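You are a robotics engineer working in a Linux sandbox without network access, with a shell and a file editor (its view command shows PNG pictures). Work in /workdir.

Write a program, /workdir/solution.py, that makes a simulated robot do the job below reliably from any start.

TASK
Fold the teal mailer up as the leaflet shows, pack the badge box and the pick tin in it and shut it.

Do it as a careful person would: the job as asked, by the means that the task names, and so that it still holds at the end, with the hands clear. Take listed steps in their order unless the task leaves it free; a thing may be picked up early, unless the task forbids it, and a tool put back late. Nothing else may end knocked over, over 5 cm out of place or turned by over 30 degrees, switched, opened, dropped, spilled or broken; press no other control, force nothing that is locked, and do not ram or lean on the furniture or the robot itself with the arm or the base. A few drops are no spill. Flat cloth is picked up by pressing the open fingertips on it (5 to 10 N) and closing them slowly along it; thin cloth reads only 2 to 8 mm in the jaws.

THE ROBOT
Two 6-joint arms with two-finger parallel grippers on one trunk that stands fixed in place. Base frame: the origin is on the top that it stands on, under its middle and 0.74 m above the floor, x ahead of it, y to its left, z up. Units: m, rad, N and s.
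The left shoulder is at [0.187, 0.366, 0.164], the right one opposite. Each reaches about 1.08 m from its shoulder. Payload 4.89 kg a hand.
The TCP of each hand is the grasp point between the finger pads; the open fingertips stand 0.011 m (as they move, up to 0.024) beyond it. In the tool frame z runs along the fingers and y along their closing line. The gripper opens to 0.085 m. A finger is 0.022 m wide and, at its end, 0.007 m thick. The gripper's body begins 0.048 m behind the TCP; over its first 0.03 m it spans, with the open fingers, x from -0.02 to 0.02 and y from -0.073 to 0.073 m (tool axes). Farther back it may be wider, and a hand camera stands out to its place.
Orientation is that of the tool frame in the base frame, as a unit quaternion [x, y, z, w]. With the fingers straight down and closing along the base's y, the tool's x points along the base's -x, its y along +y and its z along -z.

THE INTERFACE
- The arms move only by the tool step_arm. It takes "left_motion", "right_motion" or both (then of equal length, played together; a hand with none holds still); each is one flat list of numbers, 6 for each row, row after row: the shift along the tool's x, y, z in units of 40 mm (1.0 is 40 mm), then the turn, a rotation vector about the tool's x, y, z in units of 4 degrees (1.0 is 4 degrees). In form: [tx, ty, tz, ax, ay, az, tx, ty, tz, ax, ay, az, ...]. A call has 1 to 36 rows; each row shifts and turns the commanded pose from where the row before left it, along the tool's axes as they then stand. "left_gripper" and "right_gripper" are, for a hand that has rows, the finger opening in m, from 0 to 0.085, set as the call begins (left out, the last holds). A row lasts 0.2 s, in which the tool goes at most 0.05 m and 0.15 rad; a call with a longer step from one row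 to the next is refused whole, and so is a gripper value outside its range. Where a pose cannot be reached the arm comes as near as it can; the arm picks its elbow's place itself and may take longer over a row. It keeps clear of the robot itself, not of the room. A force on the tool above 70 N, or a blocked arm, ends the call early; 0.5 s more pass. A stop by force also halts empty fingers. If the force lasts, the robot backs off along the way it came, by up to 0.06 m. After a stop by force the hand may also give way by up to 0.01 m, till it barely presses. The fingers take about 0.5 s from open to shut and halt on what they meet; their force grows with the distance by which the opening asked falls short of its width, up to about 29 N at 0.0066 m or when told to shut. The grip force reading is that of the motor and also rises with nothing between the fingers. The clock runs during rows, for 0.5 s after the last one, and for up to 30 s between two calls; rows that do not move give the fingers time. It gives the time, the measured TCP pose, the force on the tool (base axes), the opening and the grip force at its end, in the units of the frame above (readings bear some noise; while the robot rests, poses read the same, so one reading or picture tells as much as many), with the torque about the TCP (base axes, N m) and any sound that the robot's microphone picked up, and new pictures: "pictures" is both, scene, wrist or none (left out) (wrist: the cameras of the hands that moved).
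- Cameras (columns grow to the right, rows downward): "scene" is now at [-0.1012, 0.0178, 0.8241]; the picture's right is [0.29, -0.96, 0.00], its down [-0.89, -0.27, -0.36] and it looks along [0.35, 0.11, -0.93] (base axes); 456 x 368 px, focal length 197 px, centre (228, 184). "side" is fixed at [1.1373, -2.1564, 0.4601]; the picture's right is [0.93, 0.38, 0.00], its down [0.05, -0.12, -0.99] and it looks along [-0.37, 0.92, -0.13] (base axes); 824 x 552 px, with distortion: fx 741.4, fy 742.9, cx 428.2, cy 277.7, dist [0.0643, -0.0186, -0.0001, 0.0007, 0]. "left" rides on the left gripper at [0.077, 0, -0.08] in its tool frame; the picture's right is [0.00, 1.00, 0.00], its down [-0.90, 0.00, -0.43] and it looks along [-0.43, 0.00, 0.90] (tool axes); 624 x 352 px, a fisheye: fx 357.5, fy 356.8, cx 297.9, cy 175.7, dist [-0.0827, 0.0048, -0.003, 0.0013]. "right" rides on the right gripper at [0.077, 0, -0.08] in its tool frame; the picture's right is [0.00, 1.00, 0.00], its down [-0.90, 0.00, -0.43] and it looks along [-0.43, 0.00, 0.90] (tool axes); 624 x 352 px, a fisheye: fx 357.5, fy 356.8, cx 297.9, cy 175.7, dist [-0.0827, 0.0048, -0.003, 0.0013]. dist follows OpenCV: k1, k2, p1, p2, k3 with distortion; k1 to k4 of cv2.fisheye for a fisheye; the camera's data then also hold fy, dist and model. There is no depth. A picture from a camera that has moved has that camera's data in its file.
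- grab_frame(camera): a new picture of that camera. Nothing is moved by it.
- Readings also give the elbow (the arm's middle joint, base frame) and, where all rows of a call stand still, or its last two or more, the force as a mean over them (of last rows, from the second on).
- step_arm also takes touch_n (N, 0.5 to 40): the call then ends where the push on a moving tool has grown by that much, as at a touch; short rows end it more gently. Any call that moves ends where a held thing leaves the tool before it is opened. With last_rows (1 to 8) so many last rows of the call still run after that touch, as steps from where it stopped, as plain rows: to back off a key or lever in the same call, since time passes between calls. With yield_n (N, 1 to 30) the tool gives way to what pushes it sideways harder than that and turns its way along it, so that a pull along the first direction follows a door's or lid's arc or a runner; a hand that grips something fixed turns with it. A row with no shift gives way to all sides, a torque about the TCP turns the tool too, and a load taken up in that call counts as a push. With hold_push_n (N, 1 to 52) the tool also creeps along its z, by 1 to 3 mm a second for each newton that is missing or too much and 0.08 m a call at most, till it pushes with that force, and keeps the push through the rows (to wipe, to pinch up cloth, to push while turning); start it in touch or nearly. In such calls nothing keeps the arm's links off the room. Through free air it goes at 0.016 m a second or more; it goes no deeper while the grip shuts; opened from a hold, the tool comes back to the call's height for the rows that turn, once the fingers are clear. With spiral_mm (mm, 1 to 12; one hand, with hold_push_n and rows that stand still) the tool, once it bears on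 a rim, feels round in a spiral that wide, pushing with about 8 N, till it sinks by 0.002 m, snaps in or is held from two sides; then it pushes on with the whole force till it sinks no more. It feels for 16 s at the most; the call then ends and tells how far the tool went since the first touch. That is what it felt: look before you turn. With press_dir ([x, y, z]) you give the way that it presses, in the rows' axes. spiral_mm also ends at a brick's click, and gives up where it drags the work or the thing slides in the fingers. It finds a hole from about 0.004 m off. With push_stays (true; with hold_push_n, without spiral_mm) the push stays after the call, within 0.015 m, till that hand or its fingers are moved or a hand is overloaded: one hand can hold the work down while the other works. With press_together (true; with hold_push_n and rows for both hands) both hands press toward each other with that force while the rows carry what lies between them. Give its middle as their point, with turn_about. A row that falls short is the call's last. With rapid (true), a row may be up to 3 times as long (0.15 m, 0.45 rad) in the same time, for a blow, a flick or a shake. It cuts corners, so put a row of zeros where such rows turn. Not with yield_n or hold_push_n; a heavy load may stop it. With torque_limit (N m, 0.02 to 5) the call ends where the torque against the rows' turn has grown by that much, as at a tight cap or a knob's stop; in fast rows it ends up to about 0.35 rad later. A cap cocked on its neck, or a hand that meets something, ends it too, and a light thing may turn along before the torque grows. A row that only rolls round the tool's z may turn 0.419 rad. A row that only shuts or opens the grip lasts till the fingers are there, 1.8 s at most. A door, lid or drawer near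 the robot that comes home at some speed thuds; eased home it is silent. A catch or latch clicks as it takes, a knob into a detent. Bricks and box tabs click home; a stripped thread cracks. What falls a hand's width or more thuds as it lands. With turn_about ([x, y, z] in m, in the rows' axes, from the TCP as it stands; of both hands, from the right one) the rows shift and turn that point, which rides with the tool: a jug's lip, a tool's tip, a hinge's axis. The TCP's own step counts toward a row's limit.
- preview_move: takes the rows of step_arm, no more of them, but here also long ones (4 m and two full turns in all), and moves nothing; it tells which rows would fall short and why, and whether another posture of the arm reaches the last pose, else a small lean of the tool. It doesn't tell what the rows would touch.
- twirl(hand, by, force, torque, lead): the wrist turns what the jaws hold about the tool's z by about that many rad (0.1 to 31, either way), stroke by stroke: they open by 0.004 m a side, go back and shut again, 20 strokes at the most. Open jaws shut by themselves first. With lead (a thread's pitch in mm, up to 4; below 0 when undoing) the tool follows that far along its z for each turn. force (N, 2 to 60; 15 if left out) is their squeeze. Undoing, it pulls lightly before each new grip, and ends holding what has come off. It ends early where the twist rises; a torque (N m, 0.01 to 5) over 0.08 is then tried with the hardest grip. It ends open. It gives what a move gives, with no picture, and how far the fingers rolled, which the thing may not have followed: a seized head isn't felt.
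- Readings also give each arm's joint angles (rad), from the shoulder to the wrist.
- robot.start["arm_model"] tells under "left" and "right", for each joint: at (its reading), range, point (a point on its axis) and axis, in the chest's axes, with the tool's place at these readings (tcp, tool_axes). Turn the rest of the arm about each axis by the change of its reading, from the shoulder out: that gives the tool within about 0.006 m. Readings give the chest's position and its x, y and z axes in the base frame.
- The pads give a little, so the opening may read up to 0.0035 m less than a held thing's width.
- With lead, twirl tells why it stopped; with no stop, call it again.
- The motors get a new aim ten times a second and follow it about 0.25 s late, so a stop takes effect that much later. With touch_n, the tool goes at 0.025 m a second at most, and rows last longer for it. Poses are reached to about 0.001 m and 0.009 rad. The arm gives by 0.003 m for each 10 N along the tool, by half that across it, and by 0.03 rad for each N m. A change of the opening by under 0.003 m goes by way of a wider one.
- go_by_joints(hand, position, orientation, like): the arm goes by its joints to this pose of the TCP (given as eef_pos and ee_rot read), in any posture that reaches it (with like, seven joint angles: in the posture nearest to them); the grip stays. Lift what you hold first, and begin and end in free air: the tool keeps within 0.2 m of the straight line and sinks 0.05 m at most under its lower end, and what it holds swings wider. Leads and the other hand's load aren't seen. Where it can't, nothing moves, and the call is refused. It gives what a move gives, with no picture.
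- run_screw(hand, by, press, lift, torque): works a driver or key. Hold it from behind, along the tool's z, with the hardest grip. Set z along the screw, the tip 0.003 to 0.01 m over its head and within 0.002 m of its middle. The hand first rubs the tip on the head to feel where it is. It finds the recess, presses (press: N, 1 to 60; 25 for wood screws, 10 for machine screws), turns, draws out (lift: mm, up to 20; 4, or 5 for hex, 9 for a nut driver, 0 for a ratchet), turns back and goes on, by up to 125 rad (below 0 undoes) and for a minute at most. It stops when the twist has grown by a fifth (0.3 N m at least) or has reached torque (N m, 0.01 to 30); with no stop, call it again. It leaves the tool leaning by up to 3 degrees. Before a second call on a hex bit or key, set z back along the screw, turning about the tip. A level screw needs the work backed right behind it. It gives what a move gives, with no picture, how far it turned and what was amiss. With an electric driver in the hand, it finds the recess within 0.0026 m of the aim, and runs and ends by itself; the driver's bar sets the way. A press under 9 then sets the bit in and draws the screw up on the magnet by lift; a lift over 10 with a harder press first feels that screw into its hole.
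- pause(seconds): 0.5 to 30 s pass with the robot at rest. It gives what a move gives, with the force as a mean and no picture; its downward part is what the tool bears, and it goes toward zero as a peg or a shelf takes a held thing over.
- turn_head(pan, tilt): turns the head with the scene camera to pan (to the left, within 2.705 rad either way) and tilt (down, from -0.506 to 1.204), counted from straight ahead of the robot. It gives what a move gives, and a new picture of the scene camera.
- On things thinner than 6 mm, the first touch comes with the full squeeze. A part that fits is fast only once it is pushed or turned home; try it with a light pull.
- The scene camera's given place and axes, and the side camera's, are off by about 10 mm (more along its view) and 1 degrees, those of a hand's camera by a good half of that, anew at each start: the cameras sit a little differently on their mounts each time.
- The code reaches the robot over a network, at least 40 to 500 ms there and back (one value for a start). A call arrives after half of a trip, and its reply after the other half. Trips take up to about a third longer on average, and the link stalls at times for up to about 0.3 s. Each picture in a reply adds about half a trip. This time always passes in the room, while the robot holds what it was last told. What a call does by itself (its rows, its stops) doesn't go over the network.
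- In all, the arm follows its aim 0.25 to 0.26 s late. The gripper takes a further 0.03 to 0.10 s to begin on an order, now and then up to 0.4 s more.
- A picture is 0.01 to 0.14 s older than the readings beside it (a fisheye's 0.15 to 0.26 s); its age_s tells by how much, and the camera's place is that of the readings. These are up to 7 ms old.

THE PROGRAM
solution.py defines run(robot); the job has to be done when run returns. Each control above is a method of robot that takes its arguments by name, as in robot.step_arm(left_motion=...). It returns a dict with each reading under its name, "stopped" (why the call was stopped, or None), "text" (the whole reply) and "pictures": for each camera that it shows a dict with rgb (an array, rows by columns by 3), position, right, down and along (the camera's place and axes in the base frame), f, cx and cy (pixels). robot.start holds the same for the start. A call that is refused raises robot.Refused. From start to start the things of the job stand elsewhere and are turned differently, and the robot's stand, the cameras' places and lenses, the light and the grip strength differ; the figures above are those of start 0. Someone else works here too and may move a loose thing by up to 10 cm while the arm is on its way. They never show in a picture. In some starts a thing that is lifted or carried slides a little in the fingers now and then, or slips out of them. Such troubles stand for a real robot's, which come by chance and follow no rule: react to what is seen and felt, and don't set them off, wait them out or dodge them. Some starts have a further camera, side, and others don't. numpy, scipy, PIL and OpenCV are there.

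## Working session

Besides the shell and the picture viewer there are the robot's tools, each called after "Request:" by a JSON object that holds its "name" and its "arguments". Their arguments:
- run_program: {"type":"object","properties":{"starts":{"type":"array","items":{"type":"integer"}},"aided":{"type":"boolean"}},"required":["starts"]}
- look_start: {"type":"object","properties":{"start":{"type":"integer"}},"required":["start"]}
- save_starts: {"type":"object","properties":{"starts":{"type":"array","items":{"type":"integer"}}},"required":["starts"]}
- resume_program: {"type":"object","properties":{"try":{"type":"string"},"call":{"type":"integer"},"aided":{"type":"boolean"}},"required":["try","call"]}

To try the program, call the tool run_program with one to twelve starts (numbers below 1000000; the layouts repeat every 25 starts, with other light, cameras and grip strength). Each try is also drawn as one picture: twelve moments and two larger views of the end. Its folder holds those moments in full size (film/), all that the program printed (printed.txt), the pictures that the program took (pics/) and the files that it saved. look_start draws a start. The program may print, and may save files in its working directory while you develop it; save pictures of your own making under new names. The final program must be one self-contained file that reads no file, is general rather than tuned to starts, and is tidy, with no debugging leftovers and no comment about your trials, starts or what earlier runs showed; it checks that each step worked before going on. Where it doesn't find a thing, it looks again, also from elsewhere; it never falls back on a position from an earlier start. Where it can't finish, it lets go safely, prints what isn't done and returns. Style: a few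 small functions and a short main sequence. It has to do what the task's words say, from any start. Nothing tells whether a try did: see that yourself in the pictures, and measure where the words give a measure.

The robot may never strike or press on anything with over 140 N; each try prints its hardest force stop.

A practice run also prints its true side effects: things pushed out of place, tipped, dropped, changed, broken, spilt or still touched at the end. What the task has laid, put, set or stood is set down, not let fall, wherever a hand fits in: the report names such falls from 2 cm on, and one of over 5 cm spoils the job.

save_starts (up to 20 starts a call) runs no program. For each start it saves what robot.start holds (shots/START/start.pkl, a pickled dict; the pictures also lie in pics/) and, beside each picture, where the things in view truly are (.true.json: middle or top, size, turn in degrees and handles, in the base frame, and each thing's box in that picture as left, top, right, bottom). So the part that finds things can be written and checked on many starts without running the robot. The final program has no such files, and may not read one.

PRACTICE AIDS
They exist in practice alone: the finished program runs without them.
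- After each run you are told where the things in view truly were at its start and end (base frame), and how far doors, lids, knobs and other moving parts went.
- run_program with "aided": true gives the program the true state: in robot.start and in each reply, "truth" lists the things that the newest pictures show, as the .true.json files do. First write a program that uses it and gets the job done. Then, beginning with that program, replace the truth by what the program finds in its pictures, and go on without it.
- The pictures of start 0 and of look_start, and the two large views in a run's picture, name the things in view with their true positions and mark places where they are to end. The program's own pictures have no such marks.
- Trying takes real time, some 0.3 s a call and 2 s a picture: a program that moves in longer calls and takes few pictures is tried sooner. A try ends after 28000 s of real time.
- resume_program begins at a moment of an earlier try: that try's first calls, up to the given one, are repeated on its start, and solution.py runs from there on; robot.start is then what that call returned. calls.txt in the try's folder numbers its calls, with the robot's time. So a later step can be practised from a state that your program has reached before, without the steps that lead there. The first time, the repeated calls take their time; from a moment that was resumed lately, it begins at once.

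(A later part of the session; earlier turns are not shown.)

```bash
cd /workdir; cat moves.py
```

```text
X, Y = np.eye(3)[:2]


class Stroke:
    """Poses of the fingertips' middle in the mailer's frame (mm), their opening, and how to go there."""

    def __init__(self, poses, gap=0, **how):
        self.poses, self.gap, self.how = [(np.asarray(p, float), R) for p, R in poses], gap / 1000, how

    def tcp(self):
        p, R = (np.array(v) for v in zip(*self.poses))
        return p / 1000 - R[:, :, 2] * reach(self.gap), R


def attitude(camera, lean=(0, 0, 0)):
    """Tool axes: fingers down with the camera toward a direction, then the wrist leaned by a vector of degrees."""
    return turned(np.cross(UP, lean), 1) @ np.column_stack([camera, np.cross(camera, UP), -UP])


def heading(u, degrees, v=UP):
    return u * np.cos(np.radians(degrees)) + v * np.sin(np.radians(degrees))


def on(panel, angles, flat):
    """Where a point of the flat blank comes to lie."""
    R, t = placed(angles)[panel]
    return R @ flat + t


def mark(side):
    return "+" if side > 0 else "-"


class Finger:
    """The shut fingers at work on a flap: out points to its free edge, tilt leans them along its crease."""

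    def __init__(self, out, camera, tilt=0):
        self.out, self.upright = out, attitude(camera, np.cross(UP, out) * tilt)
        self.half = np.abs(out @ self.upright[:, :2]) @ [11, 6.5]
        self.rise = np.abs(self.upright[2, :2]) @ [11, 6.5]

    def at(self, point, lean=0.0, gap=0.0):
        """The pose that has the leading edge of the fingertips at a point, but not below the table."""
        turn = turned(np.cross(UP, self.out), lean)
        point = np.maximum(point, [-999, -999, 2 * self.half * np.sin(np.radians(lean)) + 0.2])
        return point + turn @ ((self.half + gap / 2) * self.out + self.rise * UP), turn @ self.upright

    def behind(self, edge, slope, lean, depth=17):
        """The pose that bears on a flap from behind, given its free edge and its slope."""
        return self.at(edge - depth * heading(self.out, max(slope, 90 - lean)), lean)

    def meet(self, edge):
        """Feel for the cut edge of a flat flap and press on it."""
        start = edge + 6 * self.out
        return [Stroke([self.at(start + z * UP) for z in (70, 12, 3)], step=0.03, settle=True),
                Stroke([self.at(start), self.at(edge + 3 * self.out)], step=0.003, settle=True),
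                Stroke([self.at(edge - 5 * self.out)], step=0.0007, touch_n=3, feel=True),
                self.pressing([self.at(edge)] * 5)]

    def pressing(self, poses):
        return Stroke(poses, hold_push_n=16, press_dir=-self.out, relative=True)

    def pry(self, edge, rise):
        """Lift a flat flap by its cut edge until it stays off the table."""
        out = self.out
        return self.meet(edge(0)) + [
            self.pressing([self.at(edge(a) + heading(out, a + 90)) for a in range(0, rise + 1, 3)]),
            Stroke([self.at(edge(rise) + 12 * heading(out, rise)), self.at(edge(0) + 12 * out + 35 * UP)], step=0.02)]

    def scoop(self, edge, lean):
        """Come down beside a lifted edge."""
        return Stroke([self.at(edge * [1, 1, 0] + d * self.out + z * UP, lean) for d, z in ((16, 40), (8, 3))],
                      step=0.02, settle=True)


def ramp(value, *corners):
    return float(np.interp(value, corners[::2], corners[1::2]))


def flatten(finger, pose):
    """Bear on a wall that is folded over, so that its crease takes a set."""
    return Stroke([pose] * 6, hold_push_n=12, press_dir=unit(-0.6 * finger.out - UP), push_stays=True, dwell=8)


def flap_strokes(panel, x, camera, tilt):
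    """Pry up the front wall or the tuck, get behind it and fold it over."""
    out, tip, peak = (-Y, -111, 140) if panel == "front" else (Y, 266, 100)
    finger = Finger(out, camera, tilt)
    edge = lambda a: on(panel, {panel: a}, [x, tip, -1.5])
    lean = lambda a: ramp(a, 25, 1, 85, 22, 130, 22, 160, 5) if panel == "front" else 1
    behind = lambda a: finger.behind(edge(a), a, lean(a), ramp(a, 80, 17, 120, 8))
    return finger.pry(edge, 45) + [
        finger.scoop(edge(0), 1),
        Stroke([behind(a) for a in np.arange(12, 71, 8)], touch_n=18),
        Stroke([behind(a) for a in np.linspace(80, peak, 7)]),
        *[flatten(finger, behind(peak))] * (panel == "front"),
        Stroke([behind(a) for a in np.linspace(peak - 15, peak / 2, 5)]
               + [finger.at(edge(peak / 2) + 15 * out + 30 * UP, lean(peak / 2))], step=0.02, settle=True)]


def back_strokes(facing, tilt):
    """Pinch the raised tuck, by it lift the lid and the back wall like a page, then fold them over from behind."""
    finger = Finger(Y, facing * X, tilt)
    beside = lambda y, z: ((0, y, z + finger.rise), finger.upright)

    def grip(back, along=0):
        root = on("lid", {"back": back, "lid": ramp(back, 0, 0, 8, 10)}, [0, 213.5, 0])
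        return root + UP * (3 + finger.rise + along), finger.upright

    def behind(back, y=248, away=0):
        panel = "tuck" if y > 213.5 else "lid" if y > 111.5 else "back"
        return finger.at(on(panel, {"back": back, "lid": 6, "tuck": 12}, [0, y, -1.5]) + away)

    over = [behind(a) for a in range(30, 121, 10)] + [behind(124, 210), behind(130, 160), behind(136, 106)]
    return [Stroke([beside(232, z) for z in (85, 20, 8)], 56, step=0.03, settle=True),
            Stroke([beside(232, 8), beside(221, 4.5)], 38, touch_n=20),
            Stroke([beside(221, 4.5), beside(213.5, 4.5)], 20, touch_n=20),
            Stroke([grip(0)] * 3, 0),
            Stroke([grip(a) for a in (*range(0, 101, 5), 100, 100, 100, 85, 70, 55)], 0),
            Stroke([grip(55), grip(55), grip(55, 75)], 40, step=0.03),
            Stroke([behind(30, away=110 * UP + 20 * Y), behind(30, away=20 * Y)] + over, step=0.03),
            flatten(finger, over[-1]),
            Stroke(over[:2:-1] + [behind(60, away=50 * UP)], step=0.03, settle=True)]


def sweep_strokes(root, side, inward, first, peak, camera, outward, forward, dwell=0):
    """Sweep an ear or a wing round its upright crease with the shut fingers."""
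    def pose(a, height=0):
        lean = side * X * ramp(a, 45, outward, 110, outward / 3) + inward * ramp(a, 20, 0, 90, forward * 0.8, 170, forward)
        R, push = attitude(camera, lean), heading(side * X, a + 90, inward)
        half = 11 * abs(push @ R[:, 0]) + 7.5 * abs(push @ R[:, 1]) + 1.5
        return root + 37 * heading(side * X, a, inward) - half * push - height * R[:, 2], R

    return [Stroke([pose(first - 38, 70), pose(first - 38)], touch_n=15),
            Stroke([pose(a) for a in np.linspace(first - 38, peak, 19)] + [pose(peak)] * 2, step=0.012, dwell=dwell),
            Stroke([pose(a) for a in np.linspace(peak, 75, 5)] + [pose(75, 70)], step=0.02)]


def square_strokes(side, facing, angles):
    """Nudge the back wall, by the top of the tuck, and the front wall upright."""
    R, F = attitude(facing * side * X), attitude(facing * side * X, -20 * Y)
    top = lambda back, z=0: (on("tuck", angles | {"back": back}, [side * 45, 246, 0]) + 8 * Y + z * UP, R)
    front = lambda y, z: ((side * 60, y, z), F)
    return [Stroke([top(58, 65), top(58), top(75), top(95), top(95), top(75), top(75, 55)], step=0.02),
            Stroke([((side * 60, -90, 250), F), front(-95, 90), front(-92, 45), front(-74, 45)], step=0.03),
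            Stroke([front(-60, 45)], step=0.003),
            Stroke([front(-85, 45), front(-90, 95)], step=0.02)]


def wall_strokes(side, facing):
    """Pry up a side wall, raise it, and crease its top over with the shut fingers."""
    out, creases = side * X, [name + mark(side) for name in ("outer", "top", "inner")]
    finger = Finger(out, facing * out, -8 * side)
    spot = lambda x, *a: on(creases[2 * (x > 149)], dict(zip(creases, a)), [side * x, 0, -1.5])
    behind = lambda lean, *a: finger.behind(spot(206.5, *a), sum(a), lean)
    toe = lambda x, z, lean=0: finger.at(x * out + z * UP, lean)
    return finger.pry(lambda a: spot(206.5, 0, min(15, a / 2), max(a - 15, a / 2)), 57) + [
        finger.scoop(spot(206.5), 1),
        Stroke([behind(1, 0, 0, 17), behind(1, 1, 5, 26), behind(10, 5, 8, 32), behind(25, 10, 8, 32)], touch_n=18),
        Stroke([finger.at(spot(147, a), ramp(a, 40, 36, 88, 22)) for a in np.linspace(20, 88, 12)], step=0.015),
        Stroke([toe(76, 77, 20), toe(66, 79, 12), toe(64, 75, 4), toe(66, 68)], touch_n=25),
        Stroke([toe(70, 62), toe(76, 58), toe(76, 48)], step=0.003, dwell=6),
        Stroke([toe(76, 66), toe(95, 130, 10)], step=0.02)]


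def lock_strokes(side, facing):
    """Catch the creased side wall between the fingers, squeeze its tabs over their slots and press them home."""
    out, (y, tilt) = side * X, (24, 34) if facing > 0 else (0, 4)

    def fork(x, z, gap, lean=0, tilt=tilt):
        """The pose that has the outer fingertip at x, z."""
        finger = Finger(out, facing * Y, -side * tilt)
        return finger.at(x * out + y * Y + z * UP - (gap + 6.5) * heading(out, -lean), lean, gap)

    top = lambda z: ((side * 79, -20, z + Finger(out, Y, tilt).rise), fork(0, 0, 0)[1])
    return [Stroke([fork(165, 120, 85, 34), fork(150, 28, 85, 34)], 85, step=0.03),
            Stroke([fork(125, 30, 85, 34), fork(102, 42, 85, 34), fork(85, 46, 85, 34)], 85, step=0.01),
            Stroke([fork(85, 46, 66, 34)] * 2, 66),
            Stroke([fork(85, 46, 48, 34)] * 2, 48),
            Stroke([fork(85, 46, 48, 15), fork(85, 42, 48), fork(85, 30, 48)], 48, touch_n=20),
            Stroke([fork(85, 25, 37)] * 2, 37),
            Stroke([fork(85, 21, 27)] * 2, 27),
            Stroke([fork(85, 20, 19)] * 2, 19),
            Stroke([fork(85, 20, 12)] * 2, 12),
            Stroke([fork(85, 20, 10)] * 2 + [fork(85, 11, 10)], 0, step=0.003),
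            Stroke([fork(85, 9, 10)] * 3, 8),
            Stroke([fork(85, z, 10) for z in (12, 12, 72)], 26, step=0.02),
            Stroke([top(72), top(72), top(52), top(52)], step=0.005),
            Stroke([top(110)], step=0.02)]


def shut_strokes(angles, x, facing):
    """Fold the tuck, straddle it and the lid, lead it in behind the front wall and press the lid down."""
    finger = Finger(Y, facing * X)
    outside = lambda lid, tuck, d: on("tuck", angles | {"lid": lid, "tuck": tuck}, [x, 213.5 + d, -1.5])
    behind = lambda tuck, d, z=0: finger.at(outside(ramp(tuck, 10, 0, 60, 9), tuck, d) + z * UP)
    over = lambda y, z: ((x, y, z), finger.upright)

    def fork(lid, gap, tuck=106):
        rise = np.radians(180 - angles["back"] - lid)
        fall = np.radians(tuck) - rise
        ridge = outside(lid, tuck, -1.5 * np.tan(np.radians(tuck / 2)))
        depth = gap / (1 / np.tan(rise) + 1 / np.tan(fall))
        return over(ridge[1] + depth / np.tan(rise) - gap / 2, ridge[2] - depth)

    poised = behind(78, 24)
    return [Stroke([behind(-35, 38, 60), behind(-35, 38)] + [behind(a, 38) for a in range(0, 70, 13)] + [poised], step=0.02),
            Stroke([poised, over(42, 166), over(42, 153)], 38, step=0.01),
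            Stroke([fork(a, 38) for a in range(14, 33, 6)], 38, step=0.01, touch_n=15),
            Stroke([fork(a, 50) for a in range(32, 53, 5)], 50, step=0.008, touch_n=15),
            Stroke([fork(a, 62) for a in range(52, 73, 4)], 62, step=0.008, touch_n=15),
            Stroke([over(-35, 74), over(-60, 68), over(-62, 62)], 62, step=0.01, touch_n=20, feel=None),
            Stroke([over(-62, 66), over(-36, 66)], 0),
            Stroke([over(-36, 55)], touch_n=14, feel=None, dwell=10),
            Stroke([over(-36, 120)], step=0.015)]


class Move:
    """One piece of work: ways for one hand to do it, and spots where the other may hold the mailer down."""

    def __init__(self, plans, spots=(), angles=None, later=(), margin=0.004):
        raised = lambda shapes: np.array([p for shape in shapes for p in surface(shape) if p[2] > 8]).reshape(-1, 3)
        self.plans, self.holds = plans, None
        self.keys = [[(*(v[[0, len(v) // 2, -1]] for v in s.tcp()), s.gap) for s in plan] for plan in plans]
        self.standing, self.swept = raised([angles or {}]), raised([(angles or {}) | a for a in ({}, *later)])
        if spots:
            leans = [0 * X] + [heading(X, a, Y) * by for by in (17, 33) for a in range(0, 360, 45)]
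            if spots[0][2] > 3:
                leans = [X * np.sign(spots[0][0]) * a + Y * b for a in (0, 12) for b in (0, -17, -33, 17)]
            axes = [attitude(heading(X, a, Y), lean) for lean in leans for a in range(0, 360, 45)]
            holds = Stroke([(spot + UP * (abs(R[2, :2]) @ [11, 6.5]), R) for R in axes for spot in spots])
            card = self.swept[self.swept[:, 2] > spots[0][2] + 5]
            room = clear_of(hand_capsules(*holds.tcp(), 0), LINK_RADII[8:], card / 1000)
            self.holds = Stroke([pose for pose, r in zip(holds.poses, room) if r > min(margin, room.max() - 0.002)])

    def cast(self, arms, frame, clutter, enough=0.03):
        """The roomiest choice for a place of the mailer: room, working hand, its strokes, the holding pose."""
        def postures(hand, p, R, gap, card):
            q = arms[hand].joints(frame.point(p * 1000), frame.R @ R)
            links = capsules(arms[hand], q, gap)
            room = np.minimum(freedom(arms[hand], q, links), clear_of(links[:, 3:], LINK_RADII[3:], clutter))
            room = np.minimum(room, clear_of(links[:, 3:8], LINK_RADII[3:8], frame.point(card[card[:, 2] > 70])))
            return links, np.nan_to_num(room, nan=-1.0), q

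        ways = []
        for hand, (plan, keys) in itertools.product(HANDS, zip(self.plans, self.keys)):
            p, R = (np.concatenate([key[i] for key in keys]) for i in (0, 1))
            links, room, q = postures(hand, p, R, max(key[2] for key in keys), self.standing)
            wraps = np.abs(np.diff(q, axis=0)).max() > np.pi
            ways.append((-1.0 if wraps else min(room.min(), enough), hand, plan, links))
        ways.sort(key=lambda way: -way[0])
        if self.holds is None:
            return (*ways[0][:3], None)
        best = (-1.0, None, None, None)
        holders = {hand: postures(hand, *self.holds.tcp(), 0, self.swept) for hand in HANDS}
        for room, hand, plan, links in ways:
            others, free, _ = holders[HANDS[hand == "left"]]
            fit = np.flatnonzero(free > best[0])
            if room <= max(best[0], 0) or not len(fit):
                continue
            free = np.minimum(free[fit], room)
            for pose in links[::2]:
                free = np.minimum(free, apart(others[fit, 2:], LINK_RADII[2:], pose[2:], LINK_RADII[2:]))
                fit, free = fit[free > max(best[0], -0.01)], free[free > max(best[0], -0.01)]
            if len(fit):
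                best = (free.max(), hand, plan, self.holds.poses[fit[free.argmax()]])
        return best


def tuck_move(angles):
    styles = itertools.product((Y, -Y), (0, 15, -15))
    return Move([flap_strokes("tuck", 0, *style) for style in styles], [(0, 125, 3), (0, 150, 3)], angles, [{"tuck": 100}])


def back_move(angles):
    styles = itertools.product((1, -1), (0, 15, -15))
    later = [{"back": a, "lid": 6} for a in range(60, 152, 7)]
    return Move([back_strokes(*style) for style in styles], [(137, -20, 3), (-137, -20, 3)], angles, later, 0.013)


def front_move(angles, side):
    styles = itertools.product((Y, -Y), (0, -15 * side))
    later = [{"front": a} for a in range(73, 150, 18)]
    return Move([flap_strokes("front", side * 66, *style) for style in styles], [(side * 105, 25, 3), (side * 120, 20, 3)], angles, later)


def on_wall(side, x=80):
    return [(side * x, y, 62) for y in (-35, -5)]


def ear_move(angles, wall, side):
    lean, cameras = ((42, 36), (-30, 0, 45)) if wall == "back" else ((10, 8), (-45, 0, 45, 90))
    inward, first = -np.array([*PANELS[wall][2], 0.0]), angles.get(f"{wall} ear{mark(side)}", 0)
    root = on(wall, angles, side * 79.5 * X - inward * 72)
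    plans = [sweep_strokes(root, side, inward, first, 165, heading(side * X, a, -Y), *lean) for a in cameras]
    return Move(plans, [(-side * x, y, 3) for x in (25, 50) for y in (-15, 5)], angles)


def wall_move(angles, side):
    second = angles.get("top" + mark(-side), 0) > 80
    plans = [square_strokes(side, a, angles)[:0 if second else None] + wall_strokes(side, a) + lock_strokes(side, b)
             for a in (1, -1) for b in (-1, 1)]
    return Move(plans, on_wall(-side) if second else [(-side * x, y, 3) for x in (25, 45) for y in (-5, 10)], angles)


def wing_move(angles, side):
    root, first = on("lid", angles, [side * 72.4, 170, 0]), angles.get("wing" + mark(side), 0)
    plans = [sweep_strokes(root, side, -Y, first, 176, heading(side * X, a, -Y), 12, 30, 8) for a in (-30, 0, 45)]
    return Move(plans, on_wall(-side), angles)


def shut_move(angles, side):
    later = [{"lid": a, "tuck": 100} for a in range(15, 95, 15)]
    return Move([shut_strokes(angles, -side * 28, a) for a in (1, -1)], [(side * 84, -42, 62)], angles, later, -0.003)


def carried(frame, path, pose):
    """A pose that rides with the mailer along a path, in the frame that the mailer has now."""
    return [(frame.local(place.point(pose[0])), frame.R.T @ place.R @ pose[1]) for place in path]


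def slide_move(frame, path):
    """Pinch the flat blank between two of its slots and slide it along a path."""
    plans = []
    for side, lean, facing in itertools.product((1, -1), repeat=3):
        R = attitude(facing * X, 30 * lean * X)
        grip = lambda z: (np.array([side * 76.8 + 0.9 * lean, 0, z]) - 11 * lean * facing * R[:, 0], R)
        way = carried(frame, path, grip(1))
        plans.append([Stroke([grip(60), grip(14), grip(6)], 48, step=0.03, settle=True),
                      Stroke([grip(1)], 48, step=0.003),
                      Stroke([grip(1)] * 3, 28),
                      Stroke(way, 28, step=0.02, turn=0.09),
                      Stroke(way[-1:] * 2 + carried(frame, path[-1:], grip(60)), 42, step=0.03)])
    return Move(plans)


def shift_move(frame, path, angles):
    """Pinch a finished side wall, or else the front wall, and slide the box along a path."""
    spots = [(np.array([side * 79.7, -15, 42]), Y) for side in (1, -1) if angles.get("top" + mark(side), 0) > 80]
    spots = spots or [(on("front", angles, [side * 28, -95, 0]), X) for side in (1, -1)]
    plans = []
    for (spot, along), facing in itertools.product(spots, (1, -1)):
        grip = lambda z: (spot + z * UP, attitude(facing * along))
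        way = carried(frame, path, grip(0))
        plans.append([Stroke([grip(70), grip(0)], 36, step=0.03),
                      Stroke([grip(0)] * 3, 0),
                      Stroke(way, 0, step=0.02, turn=0.09),
                      Stroke(way[-1:] * 2 + carried(frame, path[-1:], grip(70)), 30, step=0.03)])
    return Move(plans)


def between(a, b, turn):
    """Places on the way from one place of the mailer to another, turning by so many degrees."""
    return [Frame(*(a.origin + t * (b.origin - a.origin))[:2], a.yaw + t * turn) for t in np.linspace(0, 1, 17)]
```

```bash
cd /workdir; cat job.py dev.py solution.py lab.py
```

```text
class Job(Rig):
    """The robot, and what it knows of the mailer and of the things around it."""

    def __init__(self, robot, model):
        super().__init__(robot, model)
        self.frame, self.angles, self.clutter = None, {}, np.zeros((0, 3))

    def way(self, stroke):
        p, R = stroke.tcp()
        return list(zip(self.frame.point(p * 1000), self.frame.R @ R))

    def go(self, goals):
        """Take the hands round the mailer and all else to their goals."""
        self.things = np.vstack([self.clutter, self.frame.point(surface(self.angles))])
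        self.arrange(goals)

    def play(self, hand, stroke):
        how, way = dict(stroke.how), self.way(stroke)
        settle, feel, dwell = how.pop("settle", False), how.pop("feel", False), how.pop("dwell", 0)
        if how.pop("relative", False):
            self.aim[hand] = way[0]
        if "press_dir" in how:
            how["press_dir"] = (how["press_dir"] @ stroke.poses[0][1]).tolist()
        why = self.follow(hand, way, stroke.gap, **how)
        if why and "held thing" in why:
            why = self.follow(hand, way[-1:], **how)
        if feel is not None and feel != bool(why):
            raise Stuck(f"the {hand} hand {why[:90] if why else 'felt nothing'}")
        if settle:
            self.settle(hand)
        for part in range(0, dwell, 30):
            self.last = self.robot.pause(seconds=min(dwell - part, 30))

    def perform(self, move):
        room, hand, plan, hold = move.cast(self.arms, self.frame, self.clutter)
        if room < 0:
            raise Stuck("the arms have no room")
        other = HANDS[hand == "left"]
        goals = {hand: (self.way(plan[0])[0], plan[0].gap)}
        if hold:
            p, R = hold
            above = Stroke([(p - 40 * R[:, 2], R)], step=0.03)
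            goals[other] = (self.way(above)[0], 0)
        self.go(goals)
        if hold:
            self.play(other, Stroke([(p - 14 * R[:, 2], R), (p + 4 * UP, R)], step=0.03, settle=True))
            self.play(other, Stroke([(p + 4 * UP, R)] * 5, hold_push_n=42, push_stays=True, press_dir=-UP))
        for stroke in plan:
            self.play(hand, stroke)
        if hold:
            self.follow(other, self.way(above), step=0.03)
            self.aim[other] = self.pose(other)
        return hand
exec(open('/workdir/lab.py').read()); exec(open('/workdir/job.py').read())
TN={'front wall':'front','back wall':'back','lid':'lid','tuck flap':'tuck'}
for _w,_m in(('left','-'),('right','+')):
    for _a,_b in(('front ear','front ear'),('back ear','back ear'),('outer wall','outer'),('wall top','top'),('inner wall','inner'),('lid wing','wing')): TN[f'{_w} {_a}']=_b+_m
SH={n:{'front':'F','back':'B','front ear':'eF','back ear':'eB','outer':'o','top':'t','inner':'i','wing':'w'}.get(n.rstrip('+-'),n.rstrip('+-'))+n[len(n.rstrip('+-')):] for n in CREASES}
def angles(r): return {TN[t['name'][12:]]:t['now'] for t in r.get('truth',[]) if 'moves' in t and t['name'][12:] in TN}
def thing(r,n):
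    for t in r.get('truth',[]):
        if t['name']==n: return t
def fit_truth(r,old=None):
    A=[];B=[];ys=[]; PIV={'front':(0,-52.5),'back':(0,52.5),'outer-':(-83,0),'outer+':(83,0)}
    for t in r.get('truth',[]):
        n=TN.get(t['name'][12:]) if 'moves' in t else None
        if t['name']=='teal mailer': A.append((0,0));B.append(t['centre'][:2]); ys.append((t['yaw'],0.7))
        elif n in PIV: A.append(PIV[n]);B.append(t['pivot'][:2])
        if n in('outer+','outer-'): ys.append((np.degrees(np.arctan2(t['axis'][1],t['axis'][0]))+(90 if n=='outer+' else -90),1.5))
    if not ys: return old
    A=np.array(A)/1000;B=np.array(B); a=A-A.mean(0); q=B-B.mean(0)
    if len(A)>2: ys.append((np.degrees(np.arctan2((a[:,0]*q[:,1]-a[:,1]*q[:,0]).sum(),(a*q).sum())),1.))
    yaw=np.degrees(np.angle(sum(w*np.exp(1j*np.radians(y)) for y,w in ys)))
    return Frame(*(B.mean(0)-turned(UP,yaw)[:2,:2]@A.mean(0)),yaw)
def fv(v,k=0): return '('+' '.join(f'{x:.{k}f}' for x in v)+')'
class Ear:
    def __init__(s,r): s.r=r; s.seen=set(l.split(':')[0] for l in r.start['text'].split('\n'))
    def __getattr__(s,n):
        f=getattr(s.r,n)
        if n not in('step_arm','pause','go_by_joints'): return f
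        def g(**k):
            r=f(**k)
            for l in r['text'].split('\n'):
                if re.search('click|thud|sound|heard|crack|snap|microph',l,re.I) and not l.startswith('truth'): print('   SOUND',l[:120])
            return r
        return g
class D(Job):
    def __init__(s,robot,A=None,cams=('scene',)):
        robot=Ear(robot); Job.__init__(s,robot,_st['arm_model']); s.gap={h:g*(g>0.005) for h,g in s.gap.items()}; s.plan=[]; s.prev={}; s.A=dict(A or {}); s.t0=time.time(); s.verbose=True; s.cams=cams; s.n=0; s.look(); s.prev=dict(s.A)
    def snap(s,*cams):
        T={t['name']:t for t in s.last.get('truth',[])}
        for c in cams: T.update({t['name']:t for t in s.robot.grab_frame(camera=c)['truth']})
        s.last=dict(s.last,truth=list(T.values())); s.A.update(angles(s.last))
    def look(s):
        s.snap(*s.cams); s.frame=fit_truth(s.last,s.frame); s.angles=dict(s.A); s.prev=dict(s.A)
        print('M',fv(s.frame.origin[:2],3),round(s.frame.yaw,1),' '.join(f'{SH[k]}={v:.0f}' for k,v in sorted(s.A.items()) if abs(v)>1.5),f"t={s.last['time_s']:.0f}")
    def at(s,h):
        p,R=s.pose(h); return s.frame.local(p+R[:,2]*reach(s.last[h+'_finger_gap']))
    def show(s,tag,h):
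        r=s.last; m=thing(r,'teal mailer'); s.A.update(angles(r))
        ch={k:v for k,v in s.A.items() if abs(v-s.prev.get(k,0))>1.9}; s.prev.update(ch)
        mv=s.frame.local(np.array(m['centre']))[:2] if m else np.zeros(2); dy=(m['yaw']-s.frame.yaw+180)%360-180 if m else 0
        print(tag,h[0]+'!'*bool(r.get('stopped')),fv(s.at(h)),f"g{r[h+'_finger_gap']*1000:.0f}",'F'+fv(s.frame.R.T@s.force(h),s.dec),' '.join(f'{SH[k]}={v:.0f}' for k,v in sorted(ch.items())),(fv(mv)+f'{dy:.0f}/{m["tilt"]:.0f}') if m and (np.abs(mv).max()>1.5 or abs(dy)>1.5 or m['tilt']>0) else '',*([r['stopped'][:70]] if r.get('stopped') and 'as was asked' not in r['stopped'] else []))
    def go(s,goals):
        Job.go(s,goals); [s.sync(h) for h in goals]; s.wrist and s.snap(list(goals)[0]); A=angles(s.last); ch={k:v for k,v in A.items() if abs(v-s.prev.get(k,0))>3}
        if ch: print('  TRAVEL CHANGED',ch)
    SYNC=True; dec=0; wrist=False; shots=(); shotcams=('left','right')
    def sync(s,h):
        if not s.SYNC: return
        p,R=s.aim[h]
        try: s.last=s.robot.go_by_joints(hand=h,position=p.tolist(),orientation=Rotation.from_matrix(R).as_quat().tolist(),like=list(s.last[h+'_joint angles']))
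        except s.robot.Refused as e: print('sync refused',str(e)[:100]); return
        d=np.linalg.norm(s.pose(h)[0]-p)
        if d>0.0012: print('sync off',round(d*1000,1))
    def play(s,h,st):
        try:
            Job.play(s,h,st)
            if st.how.get('settle') and st.poses[-1][0][2]>2.5: s.sync(h)
        finally:
            s.n+=1
            if st in s.plan and s.plan.index(st) in s.shots:
                for c in s.shotcams: cv2.imwrite(f'shot{s.plan.index(st):02d}{c}.png',s.robot.grab_frame(camera=c)['pictures'][c]['rgb'][...,::-1])
                s.robot.grab_frame(camera='scene')
            if s.verbose and (not s.plan or st in s.plan or 'push_stays' in st.how): s.show(s.plan.index(st) if st in s.plan else 'H',h)
    def do(s,name,move,verbose=True):
        c=move.cast(s.arms,s.frame,s.clutter); s.verbose=verbose; s.plan=c[2] or []
        print('==',name,round(c[0]*1000),c[1],c[2] and move.plans.index(c[2]),c[3] and (fv(c[3][0]),fv(-c[3][1][:2,2],2)))
        h=s.perform(move); s.look(); return h
    def to(s,x,y,yaw,flat=True,turn=None):
        b=Frame(x,y,yaw); path=between(s.frame,b,(yaw-s.frame.yaw+180)%360-180 if turn is None else turn)
        s.do('move',slide_move(s.frame,path) if flat else shift_move(s.frame,path,s.angles),False)
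    def done(s): print('real',round(time.time()-s.t0),'sim',s.last['time_s'])
EARS={'front':72,'back':68,'lid':5,'tuck':6}|{w+' ear'+m:82 for w in('front','back') for m in'+-'}

import os,re
START=int((re.findall(r'start(\d+)',os.getcwd()) or [4])[0]); V=START//25
A43={'front':72,'back':72,'lid':6,'tuck':6,'front ear-':86,'back ear-':81}

A54={'front':79,'back':78,'lid':6,'tuck':6,'front ear-':88,'back ear-':88,'outer-':86,'top-':41,'inner-':66}
def seq(x,h,plan):
    x.plan=plan
    for st in plan: x.play(h,st)
exec(open('/workdir/dev.py').read())
A={'front':78,'back':73,'lid':0,'tuck':10,'front ear-':87,'back ear-':80,'front ear+':86,'back ear+':82}
def run(robot):
  x=D(robot,A); x.shots=(); x.shotcams=('left',)
  try:
    x.do('w+',wall_move(x.angles,1))
  except Stuck as e: print('STUCK',e)
  x.done()
import itertools, cv2, time, pickle
for _f in('kin','rig','model','moves'): exec(open(f'/workdir/{_f}.py').read())
np.set_printoptions(precision=3,suppress=True,linewidth=200)
_st=pickle.load(open('/workdir/shots/4/start.pkl','rb'))
ARMS={h:Arm(_st['arm_model'][h],np.array(_st['chest position'])) for h in HANDS}
def stages():
    A={}; out={}
    out['tuck']=tuck_move(A); A=A|{'tuck':47}
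    out['back']=back_move(A); A=A|{'back':86,'lid':0,'tuck':10}
    out['f+']=front_move(A,1); out['f-']=front_move(A,-1); A=A|{'front':86}
    for s in(1,-1):
        for w in('front','back'): out[f'e{w[0]}{s}']=ear_move(A,w,s); A=A|{w+' ear'+'+-'[s<0]:80}
    out['W-1']=wall_move(A,-1); out['W1']=wall_move(A,1); out['w1']=wall_move(A|{'outer-':90,'top-':90,'inner-':90},1)
    for s in(1,-1):
        if s<0: out[f'w{s}']=wall_move(A,s)
        m='+-'[s<0]; A=A|{'outer'+m:90,'top'+m:90,'inner'+m:90}
    for s in(1,-1): out[f'g{s}']=wing_move(A,s)
    A=A|{'wing+':95,'wing-':95}
    for s in(1,-1): out[f's{s}']=shut_move(A,s)
    return out
def why(move,frame,plans=None):
    for h in HANDS:
        for i,keys in enumerate(move.keys):
            if plans and i not in plans: continue
            p,R=(np.concatenate([k[j] for k in keys]) for j in(0,1)); A=ARMS[h]
            q=A.joints(frame.point(p*1000),frame.R@R); L=capsules(A,q,max(k[2] for k in keys))
            lim=np.minimum(q-A.range[:,0],A.range[:,1]-q)
            print(h,i,'nan',np.isnan(q).any(1).sum(),'lim',np.degrees(np.nanmin(lim,0)).round(),'roll',np.degrees([np.nanmin(q[:,5]),np.nanmax(q[:,5])]).round(),'post %.0f own %.0f'%(1000*np.nanmin(apart(L[:,2:],LINK_RADII[2:],POST,POST_RADII)),1000*np.nanmin(apart(L[:,6:],LINK_RADII[6:],L[:,:3],LINK_RADII[:3]))))
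```

```bash
cd /workdir; for r in 064 063 057 056; do echo "=== $r"; cat runs/${r}_*/printed.txt | cut -c1-150; done; cat runs/057_*/solution.py; cat tmp/fp.py
```

```text
=== 064
M (0.309 0.046) 71.3 B=74 eB+=82 eB-=80 F=78 eF+=86 eF-=87 tuck=10 t=265
== w+ 30 left 1 ('(-45 10 6)', '(-0.29 0.00)')
H r (-45 10 5) g0 F(-6 3 42)  
0 l (44 106 244) g0 F(-0 -1 0) B=72 tuck=12 w-=-1 
1 l (59 -74 45) g0 F(-0 0 1)  
2 l (60 -60 45) g0 F(0 -0 -1) F=92 
3 l (59 -91 95) g0 F(0 0 0) F=88 
4 l (224 -0 5) g0 F(-0 1 -1)  
5 l (221 -0 1) g0 F(-1 -1 -0)  
6 l! (218 1 1) g0 F(1 0 -0)  
7 l (218 0 2) g0 F(14 -0 0)  
8 l (187 -0 53) g0 F(4 2 4) i+=51 t+=11 
9 l (229 -0 36) g0 F(0 -0 -0) i+=21 t+=-1 
10 l (225 0 4) g0 F(-0 0 -0)  
11 l (190 -0 38) g0 F(1 -1 0) i+=36 o+=9 t+=7 
12 l (97 -1 63) g0 F(1 -1 -0) eB+=89 eF+=89 i+=22 o+=88 t+=2 
13 l (76 -0 72) g0 F(-1 0 4) i+=66 t+=14 
14 l (87 -1 63) g0 F(3 6 38) eB+=86 i+=41 o+=74 t+=65 
15 l (105 2 127) g0 F(0 -0 -0) eB+=82 t+=36 
16 l (116 24 56) g85 F(-0 0 1) eF+=86 o+=45 
17 l (53 24 75) g85 F(2 -0 -0) eB+=92 eF+=90 o+=90 
18 l (61 24 69) g66 F(1 -0 -0) eB+=90 
19 l (69 24 64) g49 F(1 -1 0) i+=44 
20 l (61 24 36) g49 F(3 -0 3) eB+=96 eF+=92 i+=73 t+=57 
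21 l (67 24 31) g38 F(3 -0 5) eF+=95 i+=89 t+=54 
22 l (71 24 30) g30 F(2 2 10) eB+=93 eF+=90 i+=102 t+=50 
23 l (74 24 29) g24 F(-2 0 7) eB+=89 i+=111 
24 l (77 24 28) g19 F(-5 0 8) i+=117 
25 l (81 24 26) g10 F(7 5 32) i+=123 t+=55 
26 l (79 23 21) g13 F(1 0 18) t+=52 
27 l (80 24 77) g26 F(1 -0 0) B=75 eB+=82 eF+=86 i+=71 o+=62 t+=37 (2 -1)-0/0
28 l (78 -20 71) g0 F(-3 7 41) i+=86 o+=53 t+=30 (2 -1)-0/0
29 l (80 -21 116) g0 F(-0 1 0) i+=69 t+=33 (2 -1)-0/0
M (0.310 0.047) 71.3 B=75 eB+=84 eB-=80 F=87 eF+=86 eF-=86 i+=69 o+=53 t+=33 tuck=12 t=352
real 206 sim 352.0
=== 063
M (0.309 0.046) 71.3 B=74 eB+=82 eB-=80 F=78 eF+=86 eF-=87 tuck=10 t=265
== w+ 30 left 0 ('(-25 -5 9)', '(-0.54 0.00)')
H r (-25 -6 8) g0 F(-4 3 40)  
0 l (45 104 243) g0 F(0 -0 0) B=86 
1 l (59 -75 45) g0 F(-1 1 0)  
2 l (60 -62 45) g0 F(0 -9 -1) F=89 
3 l (59 -89 95) g0 F(-0 -0 0) F=87 
4 l (223 0 4) g0 F(-1 0 0)  
5 l (220 -0 1) g0 F(-0 1 1)  
6 l! (218 -1 2) g0 F(0 0 -0)  
7 l (218 -1 2) g0 F(15 1 0)  
8 l (187 -1 53) g0 F(5 -0 5) i+=52 t+=11 
9 l (229 1 36) g0 F(-0 0 1) i+=21 t+=-1 
10 l (226 0 4) g0 F(0 -0 -1)  
11 l (189 0 38) g0 F(0 0 0) i+=35 o+=10 t+=6 
12 l (99 -1 63) g0 F(1 0 -0) B=83 eB+=89 eF+=89 i+=22 o+=87 t+=2 
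13 l (71 -0 71) g0 F(-0 1 4) i+=66 o+=89 t+=17 
14 l (71 -0 62) g0 F(1 3 24) i+=31 o+=84 t+=81 
15 l (64 0 56) g0 F(-6 -0 10) B=86 i+=54 o+=89 t+=98 
16 l (39 -0 46) g0 F(-11 13 54) B=92 eB+=126 F=85 eF+=92 i+=103 lid=-15 t+=17 
17 l! (38 -2 47) g0 F(-2 -1 9) B=88 i+=94 lid=-2 o+=79 t+=28  stopped in row 4 (left hand): the force on the tool passed its limit a
STUCK the left hand stopped in row 4 (left hand): the force on the tool passed its limit at 74 N (the readings
real 155 sim 331.5
=== 057
M (0.303 -0.001) 111.8 B=80 eB-=89 F=80 eF-=89 i-=108 lid=-5 o-=90 t-=66 t=278
0 r (-80 -13 32) g10 F(-8 2 1) t-=70 
['time_s: 279.8', "right joints allow a turn about the tool's z of: [2.793, -3.142]"] ['stopped', 'text', 'time_s', 'chest position', 'chest axes', 'h
0 r (-80 -13 32) g10 F(-8 1 -0)  
['time_s: 281.4', "right joints allow a turn about the tool's z of: [2.793, -3.142]"] ['stopped', 'text', 'time_s', 'chest position', 'chest axes', 'h
0 r (-80 -13 33) g24 F(-1 0 0) i-=104 lid=-8 t-=76 (-0 1)0/1
['time_s: 283.5', "right joints allow a turn about the tool's z of: [2.793, -3.142]"] ['stopped', 'text', 'time_s', 'chest position', 'chest axes', 'h
0 r (-124 -121 137) g24 F(-0 1 0) i-=101 t-=78 (-0 1)0/1
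0 l (-75 6 61) g0 F(2 2 22) lid=-5 (2 -18)6/1
   SOUND heard: click, click
1 l (-76 5 60) g0 F(2 4 30) B=82 F=82 i-=99 t-=81 (2 -18)6/2
2 l (-77 5 59) g0 F(2 3 52) i-=92 lid=-7 t-=89 (2 -18)6/3
3 l (-69 5 67) g0 F(0 -0 0) lid=-2 (4 -17)5/1
STUCK the left hand fell short
real 31 sim 294.5
=== 056
M (0.303 0.000) 111.1 B=77 eB-=88 F=78 eF-=88 i-=64 lid=6 o-=86 t-=40 tuck=6 t=253
0 r (-62 -14 43) g46 F(-1 -1 1) eB-=92 eF-=92 i-=77 o-=90 t-=49 
1 r (-66 -13 39) g37 F(-2 -0 1) i-=84 t-=54 
2 r (-70 -13 35) g27 F(-3 -1 3) eB-=97 eF-=97 i-=96 
3 r (-75 -13 35) g18 F(-3 0 8) eB-=93 eF-=93 i-=110 
4 r (-76 -13 33) g17 F(-0 0 7) eB-=89 eF-=89 i-=113 
  TRAVEL CHANGED {'inner-': 118.9, 'lid': 1.5, 'tuck': -0.9}
M (0.304 -0.000) 110.6 B=79 eB-=90 F=79 eF-=90 i-=119 o-=90 t-=54 t=268
0 l (-77 32 72) g0 F(-1 -1 -0) lid=-2 
1 l! (-77 32 64) g0 F(-0 -0 2)  
2 l (-77 31 63) g0 F(1 -2 20) i-=116 lid=-4 t-=57 
3 l (-77 31 62) g0 F(4 -1 38) i-=109 t-=65 
0 r (-79 -13 32) g10 F(-3 -1 0) lid=-6 t-=70 
1 r (-80 -13 32) g9 F(-6 -3 0) B=81 F=81 
2 r (-79 -12 33) g25 F(-0 -0 -0) i-=104 t-=75 (-0 1)0/1
0 l (-78 33 70) g0 F(-1 0 0) lid=-2 (0 5)3/1
STUCK the left hand fell short
real 83 sim 284.8
exec(open('/workdir/dev.py').read()); exec(open('/workdir/tmp/fp.py').read())
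def run(robot):
  x=D(robot,A54); x.shots=(); side=-1; out=side*X
  fork=fork_(side,1,35,-13); Rb=attitude(-Y,-out*33); top=lambda z:(77*out+32*Y+z*UP,Rb)
  x.gap['right']=0.012
  try:
    for g in (6,0,24):
      seq(x,'right',[Stroke([fork(85, 26, 12)] * 4, g,relative=True)]); print([l[:100] for l in x.last['text'].split('\n') if not l.startswith(('left_','right_','chest','head'))], [k for k in x.last if not k.startswith(('left','right'))])
    seq(x,'right',[Stroke([fork(85, 60, 24),fork(85, 110, 24,y=-60),fork(135, 130, 24,y=-120)],24)])
    Rc=attitude(-Y,-out*8); flat=lambda z,X_=74:(X_*out+5*Y+z*UP,Rc)
    seq(x,'left',[Stroke([(top(75)[0]-4*Y,Rb),flat(80),flat(70)],step=0.01),Stroke([flat(66)]*10,hold_push_n=30,press_dir=-UP,relative=True),Stroke([flat(66)]*15,hold_push_n=52,press_dir=-UP,relative=True),Stroke([flat(90)])])
    x.look()
  except Stuck as e: print('STUCK',e)
  x.done()
def fork_(side,facing,tilt,y):
    out=side*X
    def fork(x,z,gap,lean=0,y=y,tilt=tilt):
        finger = Finger(out, facing * Y, -side * tilt)
        return finger.at(x * out + y * Y + z * UP - (gap + 6.5) * heading(out, -lean), lean, gap)
    return fork
def best_pair(frame,side,angles,hands=(('right','left'),)):
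    out=side*X; res=[]
    card=frame.point(surface(angles,['back','lid','tuck','wing+','wing-']))
    for (a,b),facing,tilt,y in itertools.product(hands,(1,-1),(15,25,35),(-15,-5)):
        p,R=Stroke([fork_(side,facing,tilt,y)(85,28,12)],12).tcp(); q=ARMS[a].joints(frame.point(p*1000),frame.R@R); L=capsules(ARMS[a],q,0.012); fa=freedom(ARMS[a],q,L)[0]
        for cam,lean,ly,py in itertools.product(range(0,360,45),(15,25,35),(0,),(20,32)):
            Rb=attitude(heading(X,cam,Y),-out*lean+Y*ly); pose=(77*out+py*Y+65*UP,Rb)
            p,R=Stroke([pose]).tcp(); q=ARMS[b].joints(frame.point(p*1000),frame.R@R); M=capsules(ARMS[b],q,0)
            r=[fa,freedom(ARMS[b],q,M)[0],apart(M[:,2:],LINK_RADII[2:],L[0,2:],LINK_RADII[2:])[0],clear_of(M[:,4:],LINK_RADII[4:],card)[0]+0.015]
            res.append((np.nan_to_num(min(r),nan=-1),a,facing,tilt,y,cam,lean,py,np.round(np.array(r)*1000)))
    res.sort(key=lambda r:-r[0]); return res
```

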